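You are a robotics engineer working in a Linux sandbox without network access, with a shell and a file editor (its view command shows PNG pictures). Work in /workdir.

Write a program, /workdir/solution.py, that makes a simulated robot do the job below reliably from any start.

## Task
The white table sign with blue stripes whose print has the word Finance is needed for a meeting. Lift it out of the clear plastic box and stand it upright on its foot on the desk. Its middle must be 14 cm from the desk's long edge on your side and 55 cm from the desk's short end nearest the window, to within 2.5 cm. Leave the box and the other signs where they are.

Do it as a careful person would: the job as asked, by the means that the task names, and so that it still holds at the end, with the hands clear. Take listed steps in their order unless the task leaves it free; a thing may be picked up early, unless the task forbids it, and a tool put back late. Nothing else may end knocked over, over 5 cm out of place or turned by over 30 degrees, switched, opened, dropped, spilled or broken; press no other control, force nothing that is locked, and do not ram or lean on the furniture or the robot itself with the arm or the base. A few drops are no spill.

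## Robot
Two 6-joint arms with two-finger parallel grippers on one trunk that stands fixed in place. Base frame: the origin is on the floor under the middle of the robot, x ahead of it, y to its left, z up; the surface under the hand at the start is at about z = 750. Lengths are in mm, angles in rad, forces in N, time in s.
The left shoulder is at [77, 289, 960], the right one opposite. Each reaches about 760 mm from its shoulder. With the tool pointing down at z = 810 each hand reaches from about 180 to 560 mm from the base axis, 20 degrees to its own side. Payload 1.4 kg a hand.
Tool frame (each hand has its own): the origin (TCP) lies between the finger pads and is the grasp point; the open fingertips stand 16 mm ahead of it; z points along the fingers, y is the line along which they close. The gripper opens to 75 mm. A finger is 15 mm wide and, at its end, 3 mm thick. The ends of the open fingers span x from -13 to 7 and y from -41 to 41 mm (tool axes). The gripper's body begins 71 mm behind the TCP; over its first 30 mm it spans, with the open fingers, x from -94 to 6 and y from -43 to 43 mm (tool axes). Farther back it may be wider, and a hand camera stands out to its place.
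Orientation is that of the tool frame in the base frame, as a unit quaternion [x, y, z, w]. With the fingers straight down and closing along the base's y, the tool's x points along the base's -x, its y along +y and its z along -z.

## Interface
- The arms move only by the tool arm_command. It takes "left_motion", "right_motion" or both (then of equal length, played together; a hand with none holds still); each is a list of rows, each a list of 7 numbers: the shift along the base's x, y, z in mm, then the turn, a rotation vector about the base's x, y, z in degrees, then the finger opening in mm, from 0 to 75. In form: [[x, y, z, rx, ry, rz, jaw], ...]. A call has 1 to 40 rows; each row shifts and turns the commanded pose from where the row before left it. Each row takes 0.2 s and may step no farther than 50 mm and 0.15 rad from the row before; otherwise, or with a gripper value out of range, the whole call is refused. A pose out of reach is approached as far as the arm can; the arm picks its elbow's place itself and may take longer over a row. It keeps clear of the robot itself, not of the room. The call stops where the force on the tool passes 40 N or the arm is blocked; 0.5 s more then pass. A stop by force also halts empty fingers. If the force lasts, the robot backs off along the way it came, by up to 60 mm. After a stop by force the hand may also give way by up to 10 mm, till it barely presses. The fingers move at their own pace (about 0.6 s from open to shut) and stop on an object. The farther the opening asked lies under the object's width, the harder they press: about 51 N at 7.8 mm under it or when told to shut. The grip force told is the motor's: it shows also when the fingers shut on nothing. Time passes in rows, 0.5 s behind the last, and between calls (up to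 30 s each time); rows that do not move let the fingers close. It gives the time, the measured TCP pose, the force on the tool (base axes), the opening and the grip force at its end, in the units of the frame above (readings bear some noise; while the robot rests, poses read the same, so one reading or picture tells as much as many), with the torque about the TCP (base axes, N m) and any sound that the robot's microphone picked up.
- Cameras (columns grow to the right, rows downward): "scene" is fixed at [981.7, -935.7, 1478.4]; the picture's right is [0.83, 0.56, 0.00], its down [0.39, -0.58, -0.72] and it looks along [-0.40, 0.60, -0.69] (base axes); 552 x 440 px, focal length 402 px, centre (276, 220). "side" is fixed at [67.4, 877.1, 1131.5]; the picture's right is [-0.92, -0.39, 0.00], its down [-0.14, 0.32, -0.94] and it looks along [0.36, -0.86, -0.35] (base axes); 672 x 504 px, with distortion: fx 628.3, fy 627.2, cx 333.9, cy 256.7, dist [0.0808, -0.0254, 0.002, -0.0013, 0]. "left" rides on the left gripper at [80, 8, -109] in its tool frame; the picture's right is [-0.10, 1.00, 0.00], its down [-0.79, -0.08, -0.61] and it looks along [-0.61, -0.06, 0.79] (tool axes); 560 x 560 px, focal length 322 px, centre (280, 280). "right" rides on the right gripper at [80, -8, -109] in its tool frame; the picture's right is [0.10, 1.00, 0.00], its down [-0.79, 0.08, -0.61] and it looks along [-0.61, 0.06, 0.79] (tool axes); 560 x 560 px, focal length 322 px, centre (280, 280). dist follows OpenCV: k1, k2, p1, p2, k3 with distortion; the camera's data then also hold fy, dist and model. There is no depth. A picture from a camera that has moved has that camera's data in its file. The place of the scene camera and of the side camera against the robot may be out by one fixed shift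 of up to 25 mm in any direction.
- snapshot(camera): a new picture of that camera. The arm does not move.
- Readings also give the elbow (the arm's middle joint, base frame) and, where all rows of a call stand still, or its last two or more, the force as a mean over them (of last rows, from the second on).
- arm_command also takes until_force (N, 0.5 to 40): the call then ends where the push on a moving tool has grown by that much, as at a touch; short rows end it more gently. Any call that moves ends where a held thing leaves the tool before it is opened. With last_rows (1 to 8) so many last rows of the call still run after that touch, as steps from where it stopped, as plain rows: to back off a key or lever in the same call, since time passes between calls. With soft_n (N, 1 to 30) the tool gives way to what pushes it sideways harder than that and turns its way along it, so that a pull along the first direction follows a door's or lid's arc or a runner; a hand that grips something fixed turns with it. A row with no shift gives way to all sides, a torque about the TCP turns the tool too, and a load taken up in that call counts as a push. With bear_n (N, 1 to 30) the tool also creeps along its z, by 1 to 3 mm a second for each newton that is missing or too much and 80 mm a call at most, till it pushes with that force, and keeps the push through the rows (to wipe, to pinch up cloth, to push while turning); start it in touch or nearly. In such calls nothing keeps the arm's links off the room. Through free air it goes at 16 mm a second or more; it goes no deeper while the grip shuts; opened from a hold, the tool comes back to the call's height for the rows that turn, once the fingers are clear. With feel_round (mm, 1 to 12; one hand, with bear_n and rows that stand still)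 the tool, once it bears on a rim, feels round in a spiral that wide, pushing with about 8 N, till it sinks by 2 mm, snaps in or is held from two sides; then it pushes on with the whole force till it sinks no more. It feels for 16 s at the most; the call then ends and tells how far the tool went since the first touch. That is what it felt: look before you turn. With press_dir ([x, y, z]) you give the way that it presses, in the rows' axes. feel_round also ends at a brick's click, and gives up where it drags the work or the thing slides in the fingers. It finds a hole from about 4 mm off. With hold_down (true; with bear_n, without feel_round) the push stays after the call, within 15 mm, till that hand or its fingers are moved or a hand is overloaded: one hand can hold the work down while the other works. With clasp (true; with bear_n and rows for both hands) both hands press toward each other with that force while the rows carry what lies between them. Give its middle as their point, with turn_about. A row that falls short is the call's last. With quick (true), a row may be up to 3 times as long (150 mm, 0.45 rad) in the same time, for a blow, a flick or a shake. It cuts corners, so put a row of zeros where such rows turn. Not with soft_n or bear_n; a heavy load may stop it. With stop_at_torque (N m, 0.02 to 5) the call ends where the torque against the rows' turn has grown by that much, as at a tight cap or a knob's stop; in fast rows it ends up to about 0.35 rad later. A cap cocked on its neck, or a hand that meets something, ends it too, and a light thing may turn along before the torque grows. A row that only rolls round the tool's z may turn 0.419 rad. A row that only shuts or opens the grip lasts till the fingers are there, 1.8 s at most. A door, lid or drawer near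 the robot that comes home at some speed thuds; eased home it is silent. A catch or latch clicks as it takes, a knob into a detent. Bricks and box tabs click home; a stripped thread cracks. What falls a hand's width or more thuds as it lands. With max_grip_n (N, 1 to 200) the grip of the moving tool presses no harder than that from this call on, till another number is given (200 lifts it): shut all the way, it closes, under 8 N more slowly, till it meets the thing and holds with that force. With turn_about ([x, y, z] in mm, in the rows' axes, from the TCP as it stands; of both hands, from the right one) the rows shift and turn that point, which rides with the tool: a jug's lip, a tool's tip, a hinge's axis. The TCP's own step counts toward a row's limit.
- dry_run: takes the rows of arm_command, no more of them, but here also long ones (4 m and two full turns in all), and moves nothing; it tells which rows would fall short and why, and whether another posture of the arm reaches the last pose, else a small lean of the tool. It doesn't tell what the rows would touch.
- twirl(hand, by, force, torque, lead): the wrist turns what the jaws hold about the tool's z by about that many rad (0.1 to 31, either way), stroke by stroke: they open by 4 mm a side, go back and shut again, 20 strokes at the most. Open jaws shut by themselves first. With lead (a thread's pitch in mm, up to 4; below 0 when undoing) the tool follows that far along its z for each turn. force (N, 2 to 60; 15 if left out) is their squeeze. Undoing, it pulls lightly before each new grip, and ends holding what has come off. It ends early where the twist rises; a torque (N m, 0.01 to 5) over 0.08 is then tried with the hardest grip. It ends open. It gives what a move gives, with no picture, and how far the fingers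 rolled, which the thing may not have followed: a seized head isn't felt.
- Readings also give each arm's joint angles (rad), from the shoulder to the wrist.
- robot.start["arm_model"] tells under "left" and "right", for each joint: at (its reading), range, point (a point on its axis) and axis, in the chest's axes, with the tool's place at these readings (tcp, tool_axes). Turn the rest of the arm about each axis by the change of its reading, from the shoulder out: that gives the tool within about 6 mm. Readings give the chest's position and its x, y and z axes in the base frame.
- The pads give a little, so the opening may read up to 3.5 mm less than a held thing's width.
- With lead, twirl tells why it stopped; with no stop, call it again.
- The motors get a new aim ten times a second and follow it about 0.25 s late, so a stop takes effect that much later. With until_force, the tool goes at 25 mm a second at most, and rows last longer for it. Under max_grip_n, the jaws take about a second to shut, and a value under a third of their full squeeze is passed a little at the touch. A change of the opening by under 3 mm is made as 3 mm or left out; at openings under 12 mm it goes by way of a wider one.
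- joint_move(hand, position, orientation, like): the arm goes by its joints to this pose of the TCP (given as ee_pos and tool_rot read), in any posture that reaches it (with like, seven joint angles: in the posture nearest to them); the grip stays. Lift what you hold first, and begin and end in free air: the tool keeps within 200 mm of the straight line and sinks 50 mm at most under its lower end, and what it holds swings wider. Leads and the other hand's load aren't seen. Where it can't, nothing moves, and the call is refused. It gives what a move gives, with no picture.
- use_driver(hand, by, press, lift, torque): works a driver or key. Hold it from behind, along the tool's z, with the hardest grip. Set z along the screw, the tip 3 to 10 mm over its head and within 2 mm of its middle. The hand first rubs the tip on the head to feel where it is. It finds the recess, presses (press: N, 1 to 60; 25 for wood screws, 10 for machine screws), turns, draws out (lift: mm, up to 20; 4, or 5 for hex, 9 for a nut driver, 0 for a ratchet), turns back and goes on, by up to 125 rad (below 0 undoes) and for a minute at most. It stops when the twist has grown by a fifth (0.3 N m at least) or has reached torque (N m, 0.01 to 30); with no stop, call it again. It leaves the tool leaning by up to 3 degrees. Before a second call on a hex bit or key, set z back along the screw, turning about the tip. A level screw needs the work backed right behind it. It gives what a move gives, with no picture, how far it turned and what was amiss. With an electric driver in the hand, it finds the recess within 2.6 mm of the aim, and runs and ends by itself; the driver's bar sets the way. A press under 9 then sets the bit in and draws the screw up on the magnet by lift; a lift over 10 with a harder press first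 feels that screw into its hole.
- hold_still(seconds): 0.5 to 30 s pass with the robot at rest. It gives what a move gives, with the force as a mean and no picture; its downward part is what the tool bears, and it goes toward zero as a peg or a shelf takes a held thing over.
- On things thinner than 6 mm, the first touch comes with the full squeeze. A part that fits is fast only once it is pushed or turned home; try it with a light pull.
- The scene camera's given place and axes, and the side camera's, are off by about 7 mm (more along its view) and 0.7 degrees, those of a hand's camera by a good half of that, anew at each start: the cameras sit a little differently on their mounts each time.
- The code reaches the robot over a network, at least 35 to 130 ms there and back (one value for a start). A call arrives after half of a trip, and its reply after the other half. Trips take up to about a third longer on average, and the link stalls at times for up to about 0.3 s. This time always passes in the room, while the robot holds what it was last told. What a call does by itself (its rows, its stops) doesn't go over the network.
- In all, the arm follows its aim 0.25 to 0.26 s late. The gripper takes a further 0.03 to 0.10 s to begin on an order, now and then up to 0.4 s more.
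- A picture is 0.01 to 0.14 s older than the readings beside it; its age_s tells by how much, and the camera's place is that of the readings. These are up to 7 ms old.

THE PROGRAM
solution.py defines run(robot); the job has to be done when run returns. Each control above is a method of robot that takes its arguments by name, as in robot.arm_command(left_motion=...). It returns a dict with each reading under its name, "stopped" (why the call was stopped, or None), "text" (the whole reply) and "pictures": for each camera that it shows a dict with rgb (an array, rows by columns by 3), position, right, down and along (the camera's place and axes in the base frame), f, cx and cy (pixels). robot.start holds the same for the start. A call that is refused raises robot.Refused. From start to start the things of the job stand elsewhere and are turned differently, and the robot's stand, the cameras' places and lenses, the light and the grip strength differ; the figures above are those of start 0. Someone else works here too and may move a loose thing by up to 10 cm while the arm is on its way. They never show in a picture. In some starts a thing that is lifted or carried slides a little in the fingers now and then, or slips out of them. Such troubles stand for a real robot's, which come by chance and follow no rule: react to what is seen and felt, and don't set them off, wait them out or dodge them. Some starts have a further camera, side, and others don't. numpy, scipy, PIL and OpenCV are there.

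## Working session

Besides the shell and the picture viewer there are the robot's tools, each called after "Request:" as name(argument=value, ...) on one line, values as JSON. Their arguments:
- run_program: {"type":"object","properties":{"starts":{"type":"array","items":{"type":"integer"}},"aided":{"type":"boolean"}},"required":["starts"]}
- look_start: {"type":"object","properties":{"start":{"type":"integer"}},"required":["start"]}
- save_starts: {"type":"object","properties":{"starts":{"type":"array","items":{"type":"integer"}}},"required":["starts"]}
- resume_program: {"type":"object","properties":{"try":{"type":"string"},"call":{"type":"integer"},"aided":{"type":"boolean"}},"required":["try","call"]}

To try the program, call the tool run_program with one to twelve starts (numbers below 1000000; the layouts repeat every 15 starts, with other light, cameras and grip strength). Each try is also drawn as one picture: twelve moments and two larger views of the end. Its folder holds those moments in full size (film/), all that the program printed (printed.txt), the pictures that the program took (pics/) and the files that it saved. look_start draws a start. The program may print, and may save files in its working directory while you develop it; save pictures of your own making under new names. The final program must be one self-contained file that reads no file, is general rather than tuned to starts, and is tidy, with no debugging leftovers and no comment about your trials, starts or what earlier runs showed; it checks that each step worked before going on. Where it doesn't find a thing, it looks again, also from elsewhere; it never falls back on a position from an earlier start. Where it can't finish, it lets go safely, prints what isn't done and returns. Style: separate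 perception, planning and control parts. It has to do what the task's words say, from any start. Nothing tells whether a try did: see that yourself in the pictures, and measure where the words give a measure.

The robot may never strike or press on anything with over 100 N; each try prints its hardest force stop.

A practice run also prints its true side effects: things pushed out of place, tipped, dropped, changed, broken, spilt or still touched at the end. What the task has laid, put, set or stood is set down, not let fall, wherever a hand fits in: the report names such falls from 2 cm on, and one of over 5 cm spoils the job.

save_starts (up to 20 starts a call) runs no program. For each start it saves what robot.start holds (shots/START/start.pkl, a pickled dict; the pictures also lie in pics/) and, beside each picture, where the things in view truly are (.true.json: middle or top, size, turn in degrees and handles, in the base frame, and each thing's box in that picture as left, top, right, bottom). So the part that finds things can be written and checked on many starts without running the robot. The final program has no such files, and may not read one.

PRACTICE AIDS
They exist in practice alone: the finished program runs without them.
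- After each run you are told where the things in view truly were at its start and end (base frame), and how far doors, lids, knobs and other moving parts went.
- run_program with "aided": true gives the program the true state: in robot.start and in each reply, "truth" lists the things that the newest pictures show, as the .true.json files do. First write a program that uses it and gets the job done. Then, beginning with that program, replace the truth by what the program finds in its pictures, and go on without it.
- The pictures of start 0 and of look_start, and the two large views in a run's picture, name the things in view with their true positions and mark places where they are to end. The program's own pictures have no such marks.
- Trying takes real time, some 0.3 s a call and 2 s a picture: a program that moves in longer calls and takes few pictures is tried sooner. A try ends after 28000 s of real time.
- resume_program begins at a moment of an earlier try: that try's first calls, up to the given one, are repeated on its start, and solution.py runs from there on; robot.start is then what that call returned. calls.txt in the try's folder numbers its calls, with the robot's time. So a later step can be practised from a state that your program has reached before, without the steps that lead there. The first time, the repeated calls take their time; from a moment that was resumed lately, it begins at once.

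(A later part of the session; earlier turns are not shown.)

View /workdir/dev/v.png

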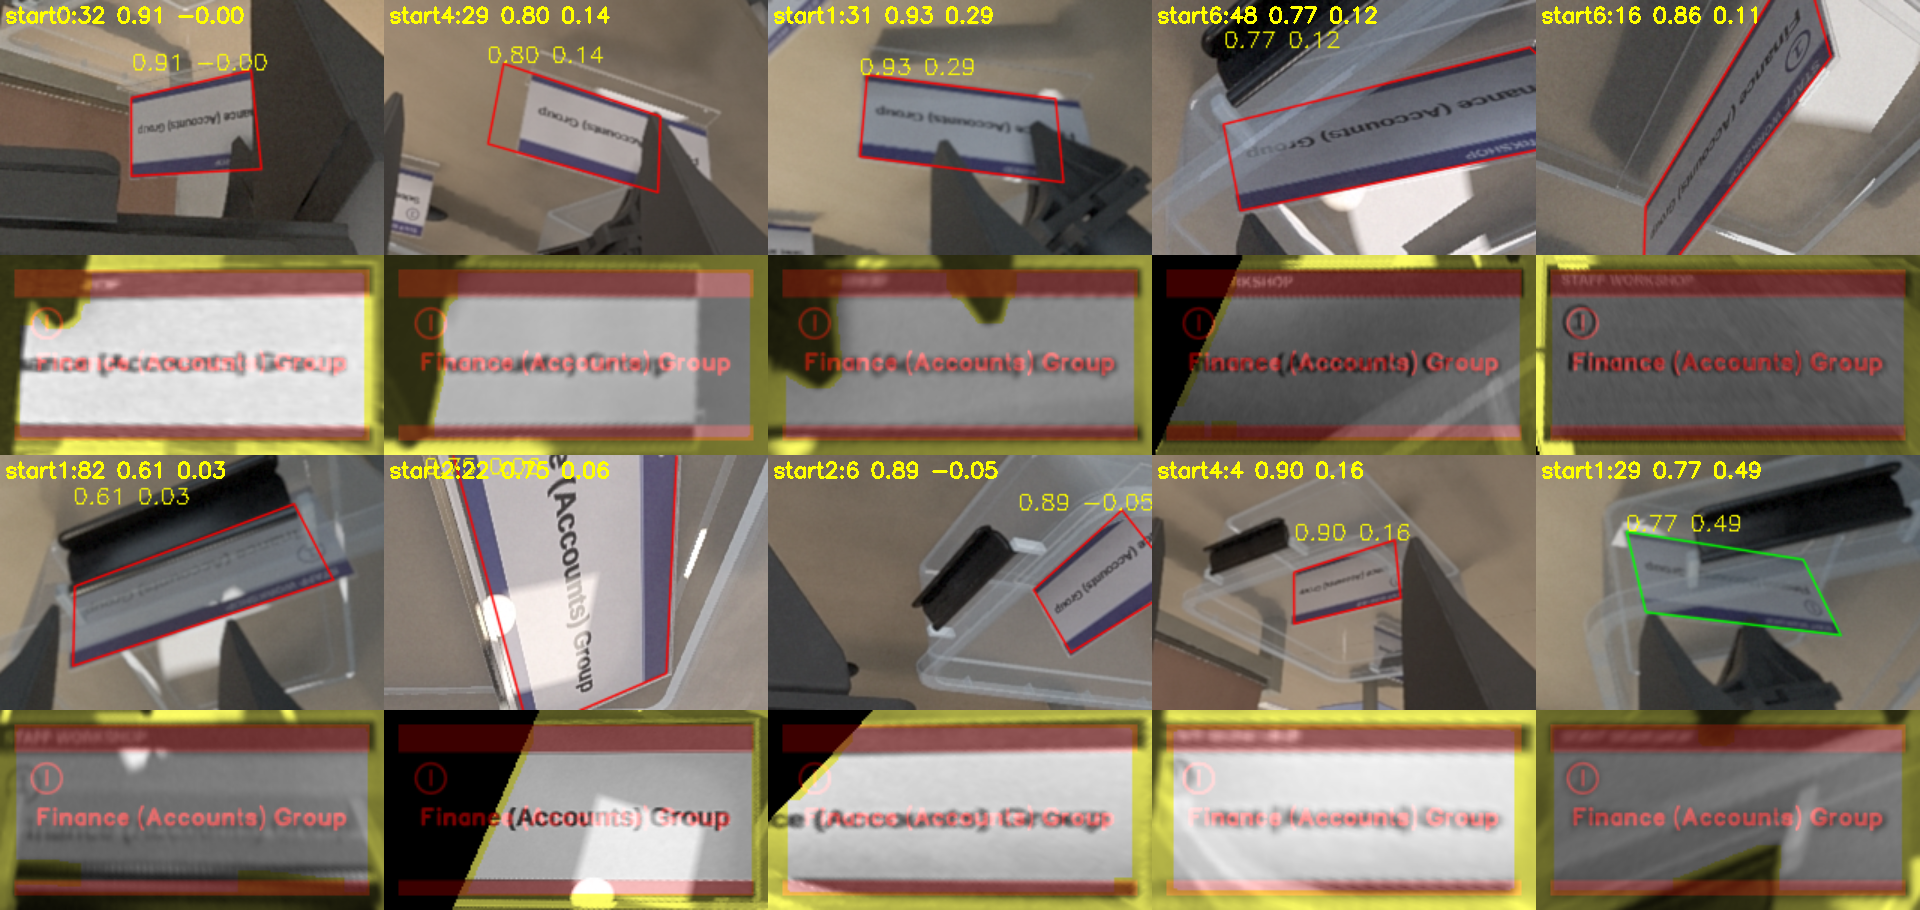

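```bash
cd /workdir; ls; ls src dev runs; wc -l src/*; cat src/a_head.py src/b_signs.py
```

```text
dev
pics
runs
shots
solution.py
src
start0
dev:
card0.py
card_ref.npy
exp1.py
exp2.py
exp3.py
exp4.py
exp5.py
exp6.py
exp_common.py
geo.py
kin.py
lay.py
lib.py
m_left_0.png
m_left_9.png
m_right_0.png
m_right_9.png
m_scene_0.png
m_scene_9.png
m_side_0.png
m_side_9.png
mont.py
rec.py
show.py
slides.py
t_cal.py
t_cal2.py
t_cal3.py
t_desk.py
t_look.py
t_one.py
t_reg.py
t_sign.py
t_v.py
v.png
vs.py

runs:
002_start0
003_start0
003_start2
003_start4
004_start1
004_start2
004_start3
004_start4
004_start6
004_start8
005_start1
005_start2
005_start6
005_start8
006_start6
008_start0
009_start1
009_start2
009_start3
009_start4
009_start6
009_start9

src:
a_head.py
b_signs.py
c_desk.py
e_arm.py
g_control.py
   75 src/a_head.py
  318 src/b_signs.py
  170 src/c_desk.py
   64 src/e_arm.py
   78 src/g_control.py
  705 total
"""Lift the Finance table sign out of the clear box and stand it at its place on the desk.

Lengths are in mm and in the robot's base frame unless said otherwise.
The file has four parts: perception, planning, control, and the job itself.
"""
from dataclasses import dataclass

import cv2
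import numpy as np
from scipy.ndimage import map_coordinates
from scipy.optimize import least_squares
from scipy.spatial.transform import Rotation

# The task.
FROM_EDGE, FROM_END, TOLERANCE = 140.0, 550.0, 25.0
DESK_Z = 750.0

# The sign: a printed card in an upright plate on a flat foot.
SIGN_LENGTH, FOOT_WIDTH = 200.0, 50.0
CARD_W, CARD_H = 197.0, 95.0
ABOVE_CARD_MIDDLE, BELOW_CARD_MIDDLE = 49.5, 58.0

UP = np.array([0.0, 0.0, 1.0])


def unit(v):
    return np.asarray(v, float) / np.linalg.norm(v)


def turn(rotvec):
    return Rotation.from_rotvec(rotvec).as_matrix()


def rotvec(matrix):
    return Rotation.from_matrix(matrix).as_rotvec()


def level(azimuth):
    """The horizontal unit vector at this angle (rad) from the base's x."""
    return np.array([np.cos(azimuth), np.sin(azimuth), 0.0])


def azimuth_of(v):
    return float(np.arctan2(v[1], v[0]))


def angle_between(a, b):
    return float(np.arccos(np.clip(unit(a) @ unit(b), -1, 1)))


@dataclass
class Pose:
    p: np.ndarray
    R: np.ndarray

    def __matmul__(self, other):
        return Pose(self.p + self.R @ other.p, self.R @ other.R)

    def inverse(self):
        return Pose(-self.R.T @ self.p, self.R.T)

    def apply(self, points):
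        return np.asarray(points, float) @ self.R.T + self.p

    def shifted(self, shift):
        return Pose(self.p + shift, self.R)

    def turned(self, by, about=None):
        """Turned by a rotation vector about a point (its own origin if none is given)."""
        R = turn(by)
        return Pose(self.p if about is None else about + R @ (self.p - about), R @ self.R)

    def toward(self, other, share):
        return Pose(self.p + share * (other.p - self.p), turn(share * rotvec(other.R @ self.R.T)) @ self.R)


# ============================================================================================
# Perception
# ============================================================================================

class View:
    """One picture with its camera, and the colour measures that the detectors share."""

    def __init__(self, picture):
        self.rgb = picture["rgb"].astype(np.float32)
        axes = np.column_stack([picture["right"], picture["down"], picture["along"]])
        self.camera = Pose(np.array(picture["position"], float), Rotation.from_matrix(axes).as_matrix())
        f = picture["f"]
        self.K = np.array([[f, 0, picture["cx"] - 0.5], [0, f, picture["cy"] - 0.5], [0, 0, 1.0]])
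        self.grey = self.rgb.mean(axis=2)
        red, green, blue = np.log(cv2.GaussianBlur(self.rgb, (0, 0), 0.8) + 10).transpose(2, 0, 1)
        self.violet = 0.7 * blue + 0.3 * red - green
        self.warm = red - blue

    def project(self, points, camera=None):
        local = (camera or self.camera).inverse().apply(points) @ self.K.T
        return local[..., :2] / np.maximum(local[..., 2:], 1e-6)

    def rays(self, pixels, camera=None):
        pixels = np.asarray(pixels, float)
        local = np.concatenate([pixels, np.ones(pixels.shape[:-1] + (1,))], axis=-1) @ np.linalg.inv(self.K).T
        return local @ (camera or self.camera).R.T

    def on_level(self, pixels, z, camera=None):
        """Where the pixels' rays meet the horizontal plane at z."""
        origin, rays = (camera or self.camera).p, self.rays(pixels, camera)
        return origin + rays * (z - origin[2]) / np.minimum(rays[..., 2:], -1e-6)

    def shows(self, pixels):
        """Which pixels lie in the picture and beside the hand's own shut fingers."""
        across, down = np.moveaxis((pixels - self.K[:2, 2]) / self.K[0, 0], -1, 0)
        inside = np.all((pixels >= 2) & (pixels <= np.array(self.grey.shape[::-1]) - 3), axis=-1)
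        return inside & (down < np.minimum(1.2 * np.abs(across) - 0.22, 0.3))

    @staticmethod
    def sample(image, pixels):
        return map_coordinates(image, np.moveaxis(pixels[..., ::-1], -1, 0), order=1, mode="nearest")


# ---- Signs. A sign's pose is its card's: x along the print, y up the card, z out of its face.

TOP_STRIPE, BOTTOM_STRIPE = 15.5, 8.5
CARD_CORNERS = np.array([[-1, 1, 0], [1, 1, 0], [1, -1, 0], [-1, -1, 0]]) * [CARD_W / 2, CARD_H / 2, 0]
SIGN_CORNERS = np.array([[x, y, z] for x in (-SIGN_LENGTH / 2, SIGN_LENGTH / 2) for y, z in (
    (ABOVE_CARD_MIDDLE, 0), (-BELOW_CARD_MIDDLE, -FOOT_WIDTH / 2), (-BELOW_CARD_MIDDLE, FOOT_WIDTH / 2))])

WANTED_PRINT, WANTED_WORD = "Finance (Accounts) Group", "Finance"
LETTER_WIDTHS = {" ": 278, "i": 278, "(": 333, ")": 333, "t": 333, "r": 389, "a": 556, "c": 556,
                 "e": 556, "s": 556, "A": 722, "G": 778}  # thousandths of the type size; others 611
TYPE_SIZE, BASELINE = 13.75, 56.2


def draw_card(margin, scale=8):
    """The wanted card's stripes and ink as two coverage maps of 1 mm a pixel, and the word's box."""
    size = (int(CARD_H + 2 * margin) * scale, int(CARD_W + 2 * margin) * scale)
    stripes, ink = np.zeros(size, np.uint8), np.zeros(size, np.uint8)

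    def at(x, y):
        return int((x + margin) * scale), int((y + margin) * scale)

    for top, bottom in ((0, TOP_STRIPE), (CARD_H - BOTTOM_STRIPE, CARD_H)):
        (x0, y0), (x1, y1) = at(0, top), at(CARD_W, bottom)
        stripes[y0:y1, x0:x1] = 255
    cv2.circle(ink, at(17.9, 29.9), int(8.3 * scale), 200, int(1.5 * scale))
    cv2.line(ink, at(18, 25.7), at(18, 33.7), 200, int(1.6 * scale))
    widths = np.array([LETTER_WIDTHS.get(letter, 611) for letter in WANTED_PRINT]) * TYPE_SIZE / 1000
    lefts = (CARD_W - widths.sum()) / 2 + np.concatenate([[0], np.cumsum(widths)])
    font_scale, stroke = 0.385 * scale, int(1.9 * scale)
    for letter, left, width in zip(WANTED_PRINT, lefts, widths):
        glyph = np.zeros((24 * scale, 24 * scale), np.uint8)
        cv2.putText(glyph, letter, (4 * scale, int(15.2 * scale)), cv2.FONT_HERSHEY_SIMPLEX, font_scale, 255, stroke)
        columns = np.flatnonzero(glyph.any(axis=0))
        if len(columns):
            (x0, y0), (x1, _) = at(left + 0.7, BASELINE - 16), at(left + width - 0.6, 0)
            glyph = cv2.resize(glyph[:, columns[0]:columns[-1] + 1], (x1 - x0, 24 * scale))
            ink[y0:y0 + 24 * scale, x0:x1] |= glyph
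    maps = [cv2.resize(m, None, fx=1 / scale, fy=1 / scale, interpolation=cv2.INTER_AREA).astype(np.float32) / 255
            for m in (stripes, ink)]
    rows = slice(int(margin + BASELINE - 12), int(margin + BASELINE + 4))
    word = rows, slice(int(margin + lefts[0] - 2), int(margin + lefts[len(WANTED_WORD)] + 3))
    line = rows, slice(int(margin + lefts[0] - 2), int(margin + lefts[-1] + 2))
    return maps[0], maps[1], word, line


CARD_ON_STAND = Pose(BELOW_CARD_MIDDLE * UP, np.array([[1.0, 0, 0], [0, 0, -1], [0, 1, 0]]))


def stand_at(point, heading):
    """The frame under the middle of an upright sign's foot: x along the sign, z up."""
    return Pose(np.array(point, float), turn(heading * UP))


def facing(camera, card):
    """Both faces bear the same print: this gives the one that the camera sees."""
    return card if card.R[:, 2] @ (camera.p - card.p) > 0 else Pose(card.p, card.R * [-1, 1, -1])


@dataclass
class Sign:
    pose: Pose
    view: View
    match: float     # how well the stripes and the white field fit, 0 to 1
    reads: float     # how well the print agrees with the wanted one, -1 to 1
    visible: float   # the share of the card that nothing hides

    @property
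    def lean(self):
        return angle_between(self.pose.R[:, 1], UP)

    @property
    def pixels(self):
        return self.view.project(self.pose.apply(CARD_CORNERS))

    @property
    def area(self):
        return cv2.contourArea(self.pixels.astype(np.float32))


class SignFinder:
    """Finds table signs by their stripes and fits the drawn card to the picture for a full pose."""

    MARGIN = 8

    def __init__(self):
        self.stripes, self.ink, self.word, self.line = draw_card(self.MARGIN)
        self.card = np.zeros_like(self.stripes)
        self.card[self.MARGIN:-self.MARGIN, self.MARGIN:-self.MARGIN] = 1
        self.white = 1 - np.maximum(self.stripes, self.ink)

    def find(self, view, expected=()):
        """All signs in the view; the expected poses are tried besides the stripes that are seen."""
        signs, drafts = [], []
        for guess in list(expected) + list(self._guesses(view)):
            draft = self._slide(view, facing(view.camera, guess))
            if draft is not None:
                drafts.append(draft)
        drafts.sort(key=lambda draft: -draft[0])
        for _, pose in drafts[:24]:
            if any(self._covers(sign, pose) and sign.match > 0.8 for sign in signs):
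                continue
            sign = self._fit(view, pose)
            if sign is not None:
                signs.append(sign)
        signs.sort(key=lambda sign: -(sign.match + 0.3 * sign.reads + 0.2 * sign.visible))
        return [sign for k, sign in enumerate(signs) if not any(self._covers(s, sign.pose) for s in signs[:k])]

    @staticmethod
    def _covers(sign, pose):
        middle = sign.view.project(pose.p)
        return cv2.pointPolygonTest(sign.pixels.astype(np.float32), tuple(map(float, middle)), False) >= 0

    @staticmethod
    def _stripe_ends(view):
        found = []
        for threshold in (0.4, 0.28, 0.19, 0.13, 0.08):
            count, labels, stats, _ = cv2.connectedComponentsWithStats((view.violet > threshold).astype(np.uint8))
            for k in np.flatnonzero(stats[1:, cv2.CC_STAT_AREA] > 30) + 1:
                x, y, w, h, area = stats[k]
                points = np.argwhere(labels[y:y + h, x:x + w] == k)[:, ::-1] + [x, y]
                middle = points.mean(axis=0)
                spread, axes = np.linalg.eigh(np.cov(points.T))
                along = (points - middle) @ axes[:, 1]
                if np.ptp(along) < 25 or spread[1] < 12 * spread[0] or area < 0.4 * np.ptp(along) * np.sqrt(12 * spread[0]):
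                    continue
                ends = middle + np.outer(np.percentile(along, [1, 99]), axes[:, 1])
                if not any(min(np.abs(ends - e).max(), np.abs(ends[::-1] - e).max()) < 5 for e in found):
                    found.append(ends)
        return sorted(found, key=lambda e: -np.linalg.norm(e[1] - e[0]))[:16]

    def _guesses(self, view):
        """Poses of standing and of lying signs that would put a stripe where one is seen."""
        for ends in self._stripe_ends(view):
            if view.rays(ends)[:, 2].max() > -0.05:
                continue
            slope = view.on_level(ends, view.camera.p[2] - 1) - view.camera.p
            full_length_z = view.camera.p[2] - CARD_W / np.linalg.norm(slope[1] - slope[0])
            along = unit(slope[1] - slope[0])
            for roll, stripe_z in ((0, 100), (1.8, 5), (-1.8, 5)):
                up = turn(along * roll) @ UP
                axes = np.column_stack([along, up, np.cross(along, up)])
                heights = [DESK_Z + stripe_z]
                if DESK_Z - 80 < full_length_z < view.camera.p[2] - 60:
                    heights.append(full_length_z)
                for z in heights:
                    middle = view.on_level(ends, z).mean(axis=0)
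                    if np.linalg.norm(middle - view.camera.p) < 1500:
                        yield Pose(middle - up * (CARD_H - TOP_STRIPE) / 2, axes)

    @staticmethod
    def _homography(view, pose):
        local = view.camera.inverse() @ pose
        return view.K @ np.column_stack([local.R[:, 0], local.R[:, 1], local.p])

    def _rectify(self, view, pose, step, extra=0):
        """Violet, grey and in-picture maps of the card's plane, and the map from their pixels to mm."""
        rows, columns = (int(round((n + 2 * extra) / step)) for n in self.card.shape)
        grid = np.array([[step, 0, -step * (columns - 1) / 2], [0, -step, step * (rows - 1) / 2], [0, 0, 1]])
        warp = self._homography(view, pose) @ grid
        flags = cv2.INTER_LINEAR | cv2.WARP_INVERSE_MAP
        maps = [cv2.warpPerspective(m, warp, (columns, rows), flags=flags, borderMode=cv2.BORDER_CONSTANT, borderValue=v)
                for m, v in ((view.violet, 0), (view.grey, -1e4))]
        inside = (maps[1] >= 0).astype(np.float32)
        return maps[0], maps[1] * inside, inside, grid

    @staticmethod
    def _in_sight(view, pose):
        depth = view.camera.inverse().apply(pose.apply(CARD_CORNERS))[:, 2]
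        return depth.min() > 40 and pose.R[:, 2] @ unit(view.camera.p - pose.p) > 0.1

    def _slide(self, view, pose, step=4, reach=92):
        """Shifts a guess in its own plane to where the stripes fit best."""
        if not self._in_sight(view, pose):
            return None
        violet, grey, _, _ = self._rectify(view, pose, step, reach)
        size = tuple(int(round(n / step)) for n in self.card.shape[::-1])
        stripes, white = (cv2.GaussianBlur(cv2.resize(m, size, interpolation=cv2.INTER_AREA), (0, 0), 1)
                          for m in (self.stripes, self.white))
        score = 0.7 * cv2.matchTemplate(cv2.GaussianBlur(np.clip(violet, 0.05, 0.5), (0, 0), 1), stripes, cv2.TM_CCOEFF_NORMED)
        score += 0.3 * cv2.matchTemplate(grey, white[2:-2, 2:-2], cv2.TM_CCOEFF_NORMED)[2:-2, 2:-2]
        _, best, _, (column, row) = cv2.minMaxLoc(score)
        shift = np.array([column - (score.shape[1] - 1) / 2, (score.shape[0] - 1) / 2 - row, 0]) * step
        return (best, pose.shifted(pose.R @ shift)) if best > 0.25 else None

    @staticmethod
    def _contrast(image, weight, blur, window):
        """The image, blurred, less its local mean and over its local spread: free of light and haze."""
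        def mean(values, sigma):
            return cv2.GaussianBlur(values * weight, (0, 0), sigma) / (cv2.GaussianBlur(weight, (0, 0), sigma) + 1e-3)

        def wide_mean(values):
            box = (int(window * 3) | 1,) * 2
            return cv2.blur(cv2.blur(values * weight, box), box) / (cv2.blur(cv2.blur(weight, box), box) + 1e-3)

        image = mean(image, blur)
        image -= wide_mean(image)
        power = wide_mean(image * image)
        return image / np.sqrt(power + 0.1 * power.mean() + 1e-9)

    def _compare(self, view, pose, step, blur):
        """The picture and the model as (seen, drawn, weight) for the stripes and for the brightness."""
        violet, grey, inside, grid = self._rectify(view, pose, step)
        stripes, white, card = (cv2.resize(m, grey.shape[::-1], interpolation=cv2.INTER_AREA)
                                for m in (self.stripes, self.white, self.card))
        paper = np.percentile(grey[white * card > 0.9], 75)
        dark = ((grey < 0.45 * paper) & (violet < 0.22) & (card > 0)).astype(np.uint8)
        kernel = np.ones((int(6 / step) | 1,) * 2, np.uint8)
        free = inside * (1 - cv2.dilate(cv2.morphologyEx(dark, cv2.MORPH_OPEN, kernel), kernel))
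        corners = view.project(pose.apply(CARD_CORNERS))
        width = np.linalg.norm(corners[1] + corners[2] - corners[0] - corners[3]) / 2
        height = cv2.contourArea(corners.astype(np.float32)) / width
        soft = np.minimum(0.8 * np.array([CARD_W / width, CARD_H / max(height, 1)]), 6) / step
        stripes, white = (cv2.GaussianBlur(m, (0, 0), sigmaX=soft[0], sigmaY=soft[1]) for m in (stripes, white))
        core = (cv2.GaussianBlur(card, (0, 0), sigmaX=soft[0], sigmaY=soft[1]) > 0.95) * free
        layers = [(self._contrast(seen, weight, blur / step, 14 / step),
                   self._contrast(drawn, weight, blur / step, 14 / step), weight)
                  for seen, drawn, weight in ((np.maximum(violet, 0), stripes, free), (grey, white, core))]
        return layers, grid, float((free * card).sum() / card.sum())

    def _fit(self, view, start):
        """Gauss-Newton from coarse to fine; a weak pull keeps the card near the guessed attitude."""
        pose, match = start, 0.0
        for step, blur, rounds, needed in ((3, 6, 6, 0.45), (2, 3, 6, 0.55), (1, 1.5, 4, 0.55), (1, 0.8, 4, 0.5)):
            for _ in range(rounds):
                if not self._in_sight(view, pose):
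                    return None
                layers, grid, visible = self._compare(view, pose, step, blur)
                if visible < 0.35:
                    return None
                change = self._correction(view, pose, start, layers, grid, step, blur)
                pose = pose.turned(change[3:]).shifted(change[:3])
                if np.abs(change * [1, 1, 1, 100, 100, 100]).max() < 0.1 * blur:
                    break
            match = min(self._agreement(*layer) for layer in layers)
            if match < needed:
                return None
        seen, drawn, weight = layers[1]
        reads = [self._reading(seen[box], drawn[box], weight[box]) for box in (self.word, self.line)
                 if weight[box].mean() > 0.3]
        return Sign(pose, view, match, float(np.mean(reads)) if reads else 0.0, visible)

    def _correction(self, view, pose, start, layers, grid, step, blur):
        base = self._homography(view, pose) @ grid
        rows, columns = np.indices(layers[0][0].shape, dtype=np.float32)
        points = np.stack([columns, rows, np.ones_like(rows)]).reshape(3, -1)
        flows = []
        for change in np.diag([1, 1, 1, 0.01, 0.01, 0.01]):
            moved = self._homography(view, pose.turned(change[3:]).shifted(change[:3])) @ grid
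            d = (np.linalg.solve(base, moved - base) / change.sum()).astype(np.float32) @ points
            flows.append(d[:2] - points[:2] * d[2])
        flows = np.array(flows)
        normal = np.diag([0, 0, 0, 1, 1, 1]) / 0.15 ** 2
        gradient = normal @ np.concatenate([np.zeros(3), rotvec(pose.R @ start.R.T)])
        for seen, drawn, weight in layers:
            down, across = np.gradient((seen + drawn) / 2)
            jacobian = flows[:, 0] * across.ravel() + flows[:, 1] * down.ravel()
            error = (seen - drawn).ravel()
            trust = weight.ravel() / (1 + error ** 2) * (step / blur) ** 2 * 0.3
            normal = normal + (jacobian * trust) @ jacobian.T
            gradient = gradient + (jacobian * trust) @ error
        return -np.linalg.solve(normal + 1e-4 * np.eye(6), gradient)

    @staticmethod
    def _agreement(seen, drawn, weight):
        a, b = (m - (m * weight).sum() / (weight.sum() + 1e-6) for m in (seen, drawn))
        return float((a * b * weight).sum() / np.sqrt((a * a * weight).sum() * (b * b * weight).sum() + 1e-9))

    def _reading(self, seen, drawn, weight):
        """Agreement of the letters alone: what all lines of print share is taken out first."""
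        def letters(m):
            return m - cv2.blur(m * weight, (31, 1)) / (cv2.blur(weight, (31, 1)) + 1e-3)

        return self._agreement(letters(seen), letters(drawn), weight)
```

```bash
cd /workdir; cat src/c_desk.py src/e_arm.py src/g_control.py
```

```text
# ---- The desk. Its frame lies at the near corner by the window, which is on the robot's right:
# x leads inward from the long edge (border 0), y inward from the short end (border 1).

def colour_steps(view):
    """Pixels where warm wood gives way to something cooler, and the way toward the wood."""
    tint = cv2.GaussianBlur(view.rgb[..., 0] - view.rgb[..., 2], (0, 0), 1.3) * 1000 / np.median(view.grey[:200])
    across, down = (cv2.Sobel(tint, cv2.CV_32F, *order) for order in ((1, 0), (0, 1)))
    rows, columns = np.nonzero(cv2.Canny(across.astype(np.int16), down.astype(np.int16), 50, 100, L2gradient=True))
    pixels = np.column_stack([columns, rows]).astype(float)
    inward = np.column_stack([across[rows, columns], down[rows, columns]])
    inward /= np.linalg.norm(inward, axis=1, keepdims=True)
    inner, outer = (view.sample(view.warm, pixels + reach * inward) for reach in (5, -9))
    keep = (inner - outer > 0.1) & view.shows(pixels)
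    return pixels[keep], inward[keep]


def straight_runs(pixels, count=4):
    """The longest straight rows among the pixels, each as its two ends."""
    random = np.random.default_rng(0)
    for _ in range(count):
        if len(pixels) < 50:
            return
        first, second = pixels[random.integers(len(pixels), size=(2, 300))]
        normals = (second - first)[:, ::-1] * [1, -1]
        normals /= np.linalg.norm(normals, axis=1, keepdims=True) + 1e-9
        near = np.abs(normals @ pixels.T - (normals * first).sum(axis=1, keepdims=True)) < 1.2
        members = near[np.argmax(near.sum(axis=1) * normals.any(axis=1))]
        for _ in range(3):
            middle = pixels[members].mean(axis=0)
            along, normal = np.linalg.svd(pixels[members] - middle, full_matrices=False)[2]
            members = np.abs((pixels - middle) @ normal) < 1.3
        if members.sum() < 50:
            return
        yield middle + np.outer(np.percentile((pixels[members] - middle) @ along, [8, 92]), along)
        pixels = pixels[~members]


def ends_the_desk(view, ends, border):
    """Whether there is wood all along the inner side of this line and none beyond it."""
    first, second = view.on_level(ends, DESK_Z)
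    inward = unit(np.cross(UP, second - first))
    inward *= np.sign(inward[border])

    def warmth(distances, overhang):
        along = first + np.outer(np.linspace(-overhang, 1 + overhang, 30), second - first)
        pixels = view.project(along + np.multiply.outer(distances, inward)[:, None]).reshape(-1, 2)
        return view.sample(view.warm, pixels[view.shows(pixels)])

    inner, outer = warmth(np.arange(15, 100, 10), 0), warmth(-np.arange(15, 260, 10), 0.3)
    if min(len(inner), len(outer)) < 30:
        return False
    between = np.median(inner) - 0.1
    return np.mean(outer > between) < 0.15 and np.mean(inner > between) > 0.7 and np.median(inner) > 0.05


def top_edge(view, runs, border):
    """The board's side shows as a narrow band: of the lines next to the longest, take the inner one."""
    first, second = view.on_level(runs[0], DESK_Z)
    inward = unit(np.cross(UP, second - first))
    depths = [(view.on_level(ends, DESK_Z) - first) @ inward * np.sign(inward[border]) for ends in runs]
    return runs[np.argmax([depth.mean() if depth.max() < 14 and np.ptp(depth) < 4 else -1 for depth in depths])]


def desk_borders(view):
    """The desk's borders in this view, as (border, two pixels on it)."""
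    pixels, inward = colour_steps(view)
    points = view.on_level(pixels, DESK_Z)
    along = view.on_level(pixels + inward[:, ::-1] * [1, -1], DESK_Z) - points
    onto = view.on_level(pixels + inward, DESK_Z) - points
    near = np.linalg.norm(points - view.camera.p, axis=1) < 1000
    for border in (0, 1):
        runs_along = np.abs(along[:, border]) < 0.6 * np.abs(along[:, 1 - border])
        faces_inward = np.cross(along, onto)[:, 2] * along[:, 1 - border] * (2 * border - 1) > 0
        runs = [ends for ends in straight_runs(pixels[near & runs_along & faces_inward]) if ends_the_desk(view, ends, border)]
        if runs:
            yield border, top_edge(view, runs, border)


class DeskSurvey:
    """Measures the desk and the signs on it from pictures between which only an arm's base turned.

    A hand's camera lies degrees away from where it is read, but in one posture that error stays.
    It is found together with the desk: its borders are straight and square, and signs of known
    size stand upright on it.
    """

    SHARED_SPREAD = np.array([5, 5, 6, 0.06, 0.06, 0.06])
    OWN_SPREAD = np.array([0.003, 0.003, 0.003, 0.006])

    def __init__(self, pivot):
        self.pivot = pivot
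        self.views, self.borders, self.sightings = [], [], []
        self.corner, self.shared = np.zeros(3), np.zeros(6)
        self.own, self.stands = np.zeros((0, 4)), np.zeros((0, 4))
        self.complete = False

    @property
    def desk(self):
        return stand_at([*self.corner[:2], DESK_Z], self.corner[2])

    @property
    def goal(self):
        return self.desk.apply([FROM_EDGE, FROM_END, 0])

    def add(self, pictures):
        """Takes in (view, standing signs) pairs between which nothing on the desk has moved."""
        first = len(self.stands)
        for view, signs in pictures:
            self.views.append(view)
            self.own = np.vstack([self.own, np.zeros(4)])
            self.borders += [(view, border, ends) for border, ends in desk_borders(view)]
            for sign in signs:
                place = self.locate(sign)
                gaps = np.linalg.norm(self.stands[first:, :2] - place.p[:2], axis=1)
                if not np.any(gaps < 80):
                    self.stands = np.vstack([self.stands, [*place.p[:2], 0, azimuth_of(place.R[:, 0])]])
                self.sightings.append((sign, first + np.argmin(gaps) if np.any(gaps < 80) else len(self.stands) - 1))
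        if all(self._marks(border) for border in (0, 1)):
            self._adjust()

    def camera(self, view):
        own = self.own[self.views.index(view)]
        camera = view.camera @ Pose(self.shared[:3], turn(self.shared[3:] + own[:3]))
        return camera.turned(own[3] * UP, about=self.pivot)

    def locate(self, sign):
        """The card's pose with the error of the camera taken out."""
        return self.camera(sign.view) @ sign.view.camera.inverse() @ sign.pose

    def stand_of(self, sign):
        """The adjusted place of a sign that was taken in as standing."""
        return self._stand(next(index for seen, index in self.sightings if seen is sign))

    def _stand(self, index):
        x, y, rise, heading = self.stands[index]
        return stand_at([x, y, DESK_Z + rise], heading)

    def _marks(self, border):
        return [view.on_level(ends, DESK_Z)[:, border].mean() for view, which, ends in self.borders if which == border]

    def _border_errors(self, view, camera, border, ends):
        """Pixels from the seen line to the modelled one."""
        desk = self.desk
        normal = camera.R.T @ unit(np.cross(desk.p - camera.p, desk.R[:, 1 - border]))
        return view.rays(ends, Pose(np.zeros(3), np.eye(3))) @ normal * view.K[0, 0] / np.linalg.norm(normal[:2])

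    def _errors(self, values):
        self.corner, self.shared, own, stands = np.split(values, np.cumsum([3, 6, self.own.size]))
        self.own, self.stands = own.reshape(-1, 4), stands.reshape(-1, 4)
        cameras = {view: self.camera(view) for view in self.views}
        errors = [self._border_errors(view, cameras[view], border, ends) / 0.7 for view, border, ends in self.borders]
        for sign, index in self.sightings:
            camera = cameras[sign.view]
            card = facing(camera, self._stand(index) @ CARD_ON_STAND)
            errors.append((sign.view.project(card.apply(CARD_CORNERS), camera) - sign.pixels).ravel() / 1.0)
        errors += [self.shared / self.SHARED_SPREAD, (self.own / self.OWN_SPREAD).ravel(), self.stands[:, 2] / 1.0]
        return np.concatenate(errors)

    def _adjust(self):
        if not self.complete:
            self.corner = np.array([np.median(self._marks(0)), np.median(self._marks(1)), 0])
        values = np.concatenate([self.corner, self.shared, self.own.ravel(), self.stands.ravel()])
        for loss in ("soft_l1", "cauchy"):
            values = least_squares(self._errors, values, loss=loss, f_scale=2.0, x_scale="jac", ftol=1e-4, max_nfev=30).x
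        self._errors(values)
        agreed = [border for view, border, ends in self.borders
                  if np.abs(self._border_errors(view, self.camera(view), border, ends)).max() < 3]
        self.complete = agreed.count(0) >= 2 and agreed.count(1) >= 2


# ============================================================================================
# Planning
# ============================================================================================

def tool_axes(heading, tilt, roll=0.0):
    """Fingers down, then tilted toward the heading, then rolled about their own line."""
    return turn(heading * UP) @ turn([0, -tilt, 0]) @ np.diag([-1.0, 1, -1]) @ turn([0, 0, roll])


class Arm:
    """The kinematics of one arm, from the model that the robot gives."""

    LIMIT_MARGIN = 0.04

    def __init__(self, start, hand):
        model = start["arm_model"][hand]
        self.turning = np.flatnonzero(np.ptp(model["range"], axis=1) > 0)
        chest = Pose(np.array(start["chest position"]), Rotation.from_matrix(np.transpose(start["chest axes"])).as_matrix())
        self.rest = np.array(model["at"])[self.turning]
        self.limits = np.array(model["range"])[self.turning].T
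        self.points = chest.apply(np.array(model["point"])[self.turning])
        self.axes = np.array([unit(chest.R @ axis) for axis in np.array(model["axis"])[self.turning]])
        self.tool = chest @ Pose(np.array(model["tcp"]), Rotation.from_matrix(np.transpose(model["tool_axes"])).as_matrix())
        self.base = self.points[0] * [1, 1, 0]

    def _chain(self, joints):
        link, points, axes = Pose(np.zeros(3), np.eye(3)), [], []
        for point, axis, R in zip(self.points, self.axes, turn(self.axes * (joints - self.rest)[:, None])):
            points.append(link.apply(point))
            axes.append(link.R @ axis)
            link = link @ Pose(point - R @ point, R)
        return link @ self.tool, np.array(points), np.array(axes)

    def forward(self, joints):
        return self._chain(joints)[0]

    def nearest(self, target, seed=None, margin=0.0):
        """The joints that bring the tool nearest to the target, and by how much it falls short."""
        joints = (self.rest if seed is None else seed).copy()
        low, high = self.limits[0] + margin, self.limits[1] - margin
        for _ in range(60):
            tool, points, axes = self._chain(joints)
            error = np.concatenate([target.p - tool.p, 200 * rotvec(target.R @ tool.R.T)])
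            jacobian = np.vstack([np.cross(axes, tool.p - points).T, 200 * axes.T])
            step = np.linalg.solve(jacobian.T @ jacobian + 50 * np.eye(len(joints)), jacobian.T @ error)
            moved = np.clip(joints + step * min(1, 0.4 / (np.abs(step).max() + 1e-9)), low, high)
            if np.abs(moved - joints).max() < 2e-4:
                break
            joints = moved
        return joints, float(np.linalg.norm(error))

    def reaches(self, target, spare=0.0):
        """Whether the target is in reach, also when it lies that much farther out."""
        outward = unit((target.p - self.base) * [1, 1, 0])
        return self.nearest(target.shifted(spare * outward), margin=self.LIMIT_MARGIN)[1] < 1.5

    def station(self, azimuth, radius, z, tilt, swing=0.0):
        """A tool pose round the arm's base; swing turns the heading away from straight outward."""
        return Pose(self.base + radius * level(azimuth) + z * UP, tool_axes(azimuth + swing, tilt))

    def azimuth(self, point):
        return azimuth_of(point - self.base)


# ============================================================================================
# Control
# ============================================================================================

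class Unfinished(Exception):
    """A step didn't work and there is no way on."""


class Hands:
    """Moves the arms. Each move starts from the measured pose, which takes out the joints' sag."""

    ROW_TURN, MAX_ROWS = 0.13, 40

    def __init__(self, robot):
        self.robot, self.readings = robot, robot.start
        self.arms = {hand: Arm(robot.start, hand) for hand in ("left", "right")}
        self.jaw = {hand: min(75.0, robot.start[hand + "_width"]) for hand in self.arms}

    def pose(self, hand):
        return Pose(np.array(self.readings[hand + "_ee_pos"]), Rotation.from_quat(self.readings[hand + "_tool_rot"]).as_matrix())

    def width(self, hand):
        return self.readings[hand + "_width"]

    def force(self, hand):
        return np.array(self.readings[hand + "_force"])

    def look(self, hand):
        return View(self.robot.snapshot(camera=hand)["pictures"][hand])

    def _play(self, paths, **options):
        """Runs the hands along lists of poses of equal length; tells why it stopped, if it did."""
        rows = {hand + "_motion": [[*(b.p - a.p).tolist(), *np.degrees(rotvec(b.R @ a.R.T)).tolist(), float(self.jaw[hand])]
                                   for a, b in zip(path, path[1:])] for hand, path in paths.items()}
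        for first in range(0, max(map(len, rows.values())), self.MAX_ROWS):
            part = {name: motion[first:first + self.MAX_ROWS] for name, motion in rows.items()}
            self.readings = self.robot.arm_command(**part, **options)
            if self.readings["stopped"]:
                break
        return self.readings["stopped"]

    def _glide(self, curves, row_length, **options):
        """Follows curves (functions from 0..1 to a pose) with a soft start and a soft stop."""
        count = 2
        while True:
            shares = np.linspace(0, 1, count + 1)
            paths = {hand: [curve(s * s * (3 - 2 * s)) for s in shares] for hand, curve in curves.items()}
            excess = max(max(np.linalg.norm(b.p - a.p) / row_length, np.linalg.norm(rotvec(b.R @ a.R.T)) / self.ROW_TURN)
                         for path in paths.values() for a, b in zip(path, path[1:]))
            if excess <= 1:
                return self._play({hand: path + path[-1:] for hand, path in paths.items()}, **options)
            count = max(count + 1, int(count * excess))

    def _by_joints(self, hand, target):
        arm = self.arms[hand]
        start, _ = arm.nearest(self.pose(hand), np.array(self.readings[hand + "_joint angles"])[arm.turning])
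        end, _ = arm.nearest(target, start, arm.LIMIT_MARGIN)
        return lambda share: arm.forward(start + share * (end - start))

    def travel(self, row_length=45.0, **targets):
        """Takes one or both hands through free air, by ways that their joints allow."""
        return self._glide({hand: self._by_joints(hand, target) for hand, target in targets.items()}, row_length)

    def straight(self, hand, target, row_length=25.0, **options):
        start = self.pose(hand)
        return self._glide({hand: lambda share: start.toward(target, share)}, row_length, **options)

    def swing(self, hand, azimuth):
        """Turns the arm at its base alone, so that the other joints keep their errors."""
        start, arm = self.pose(hand), self.arms[hand]
        angle = azimuth - arm.azimuth(start.p)
        return self._glide({hand: lambda share: start.turned(share * angle * UP, about=arm.base)}, 45.0)

    def set_jaw(self, hand, width):
        self.jaw[hand] = width
        self._play({hand: [self.pose(hand)] * 4})
```

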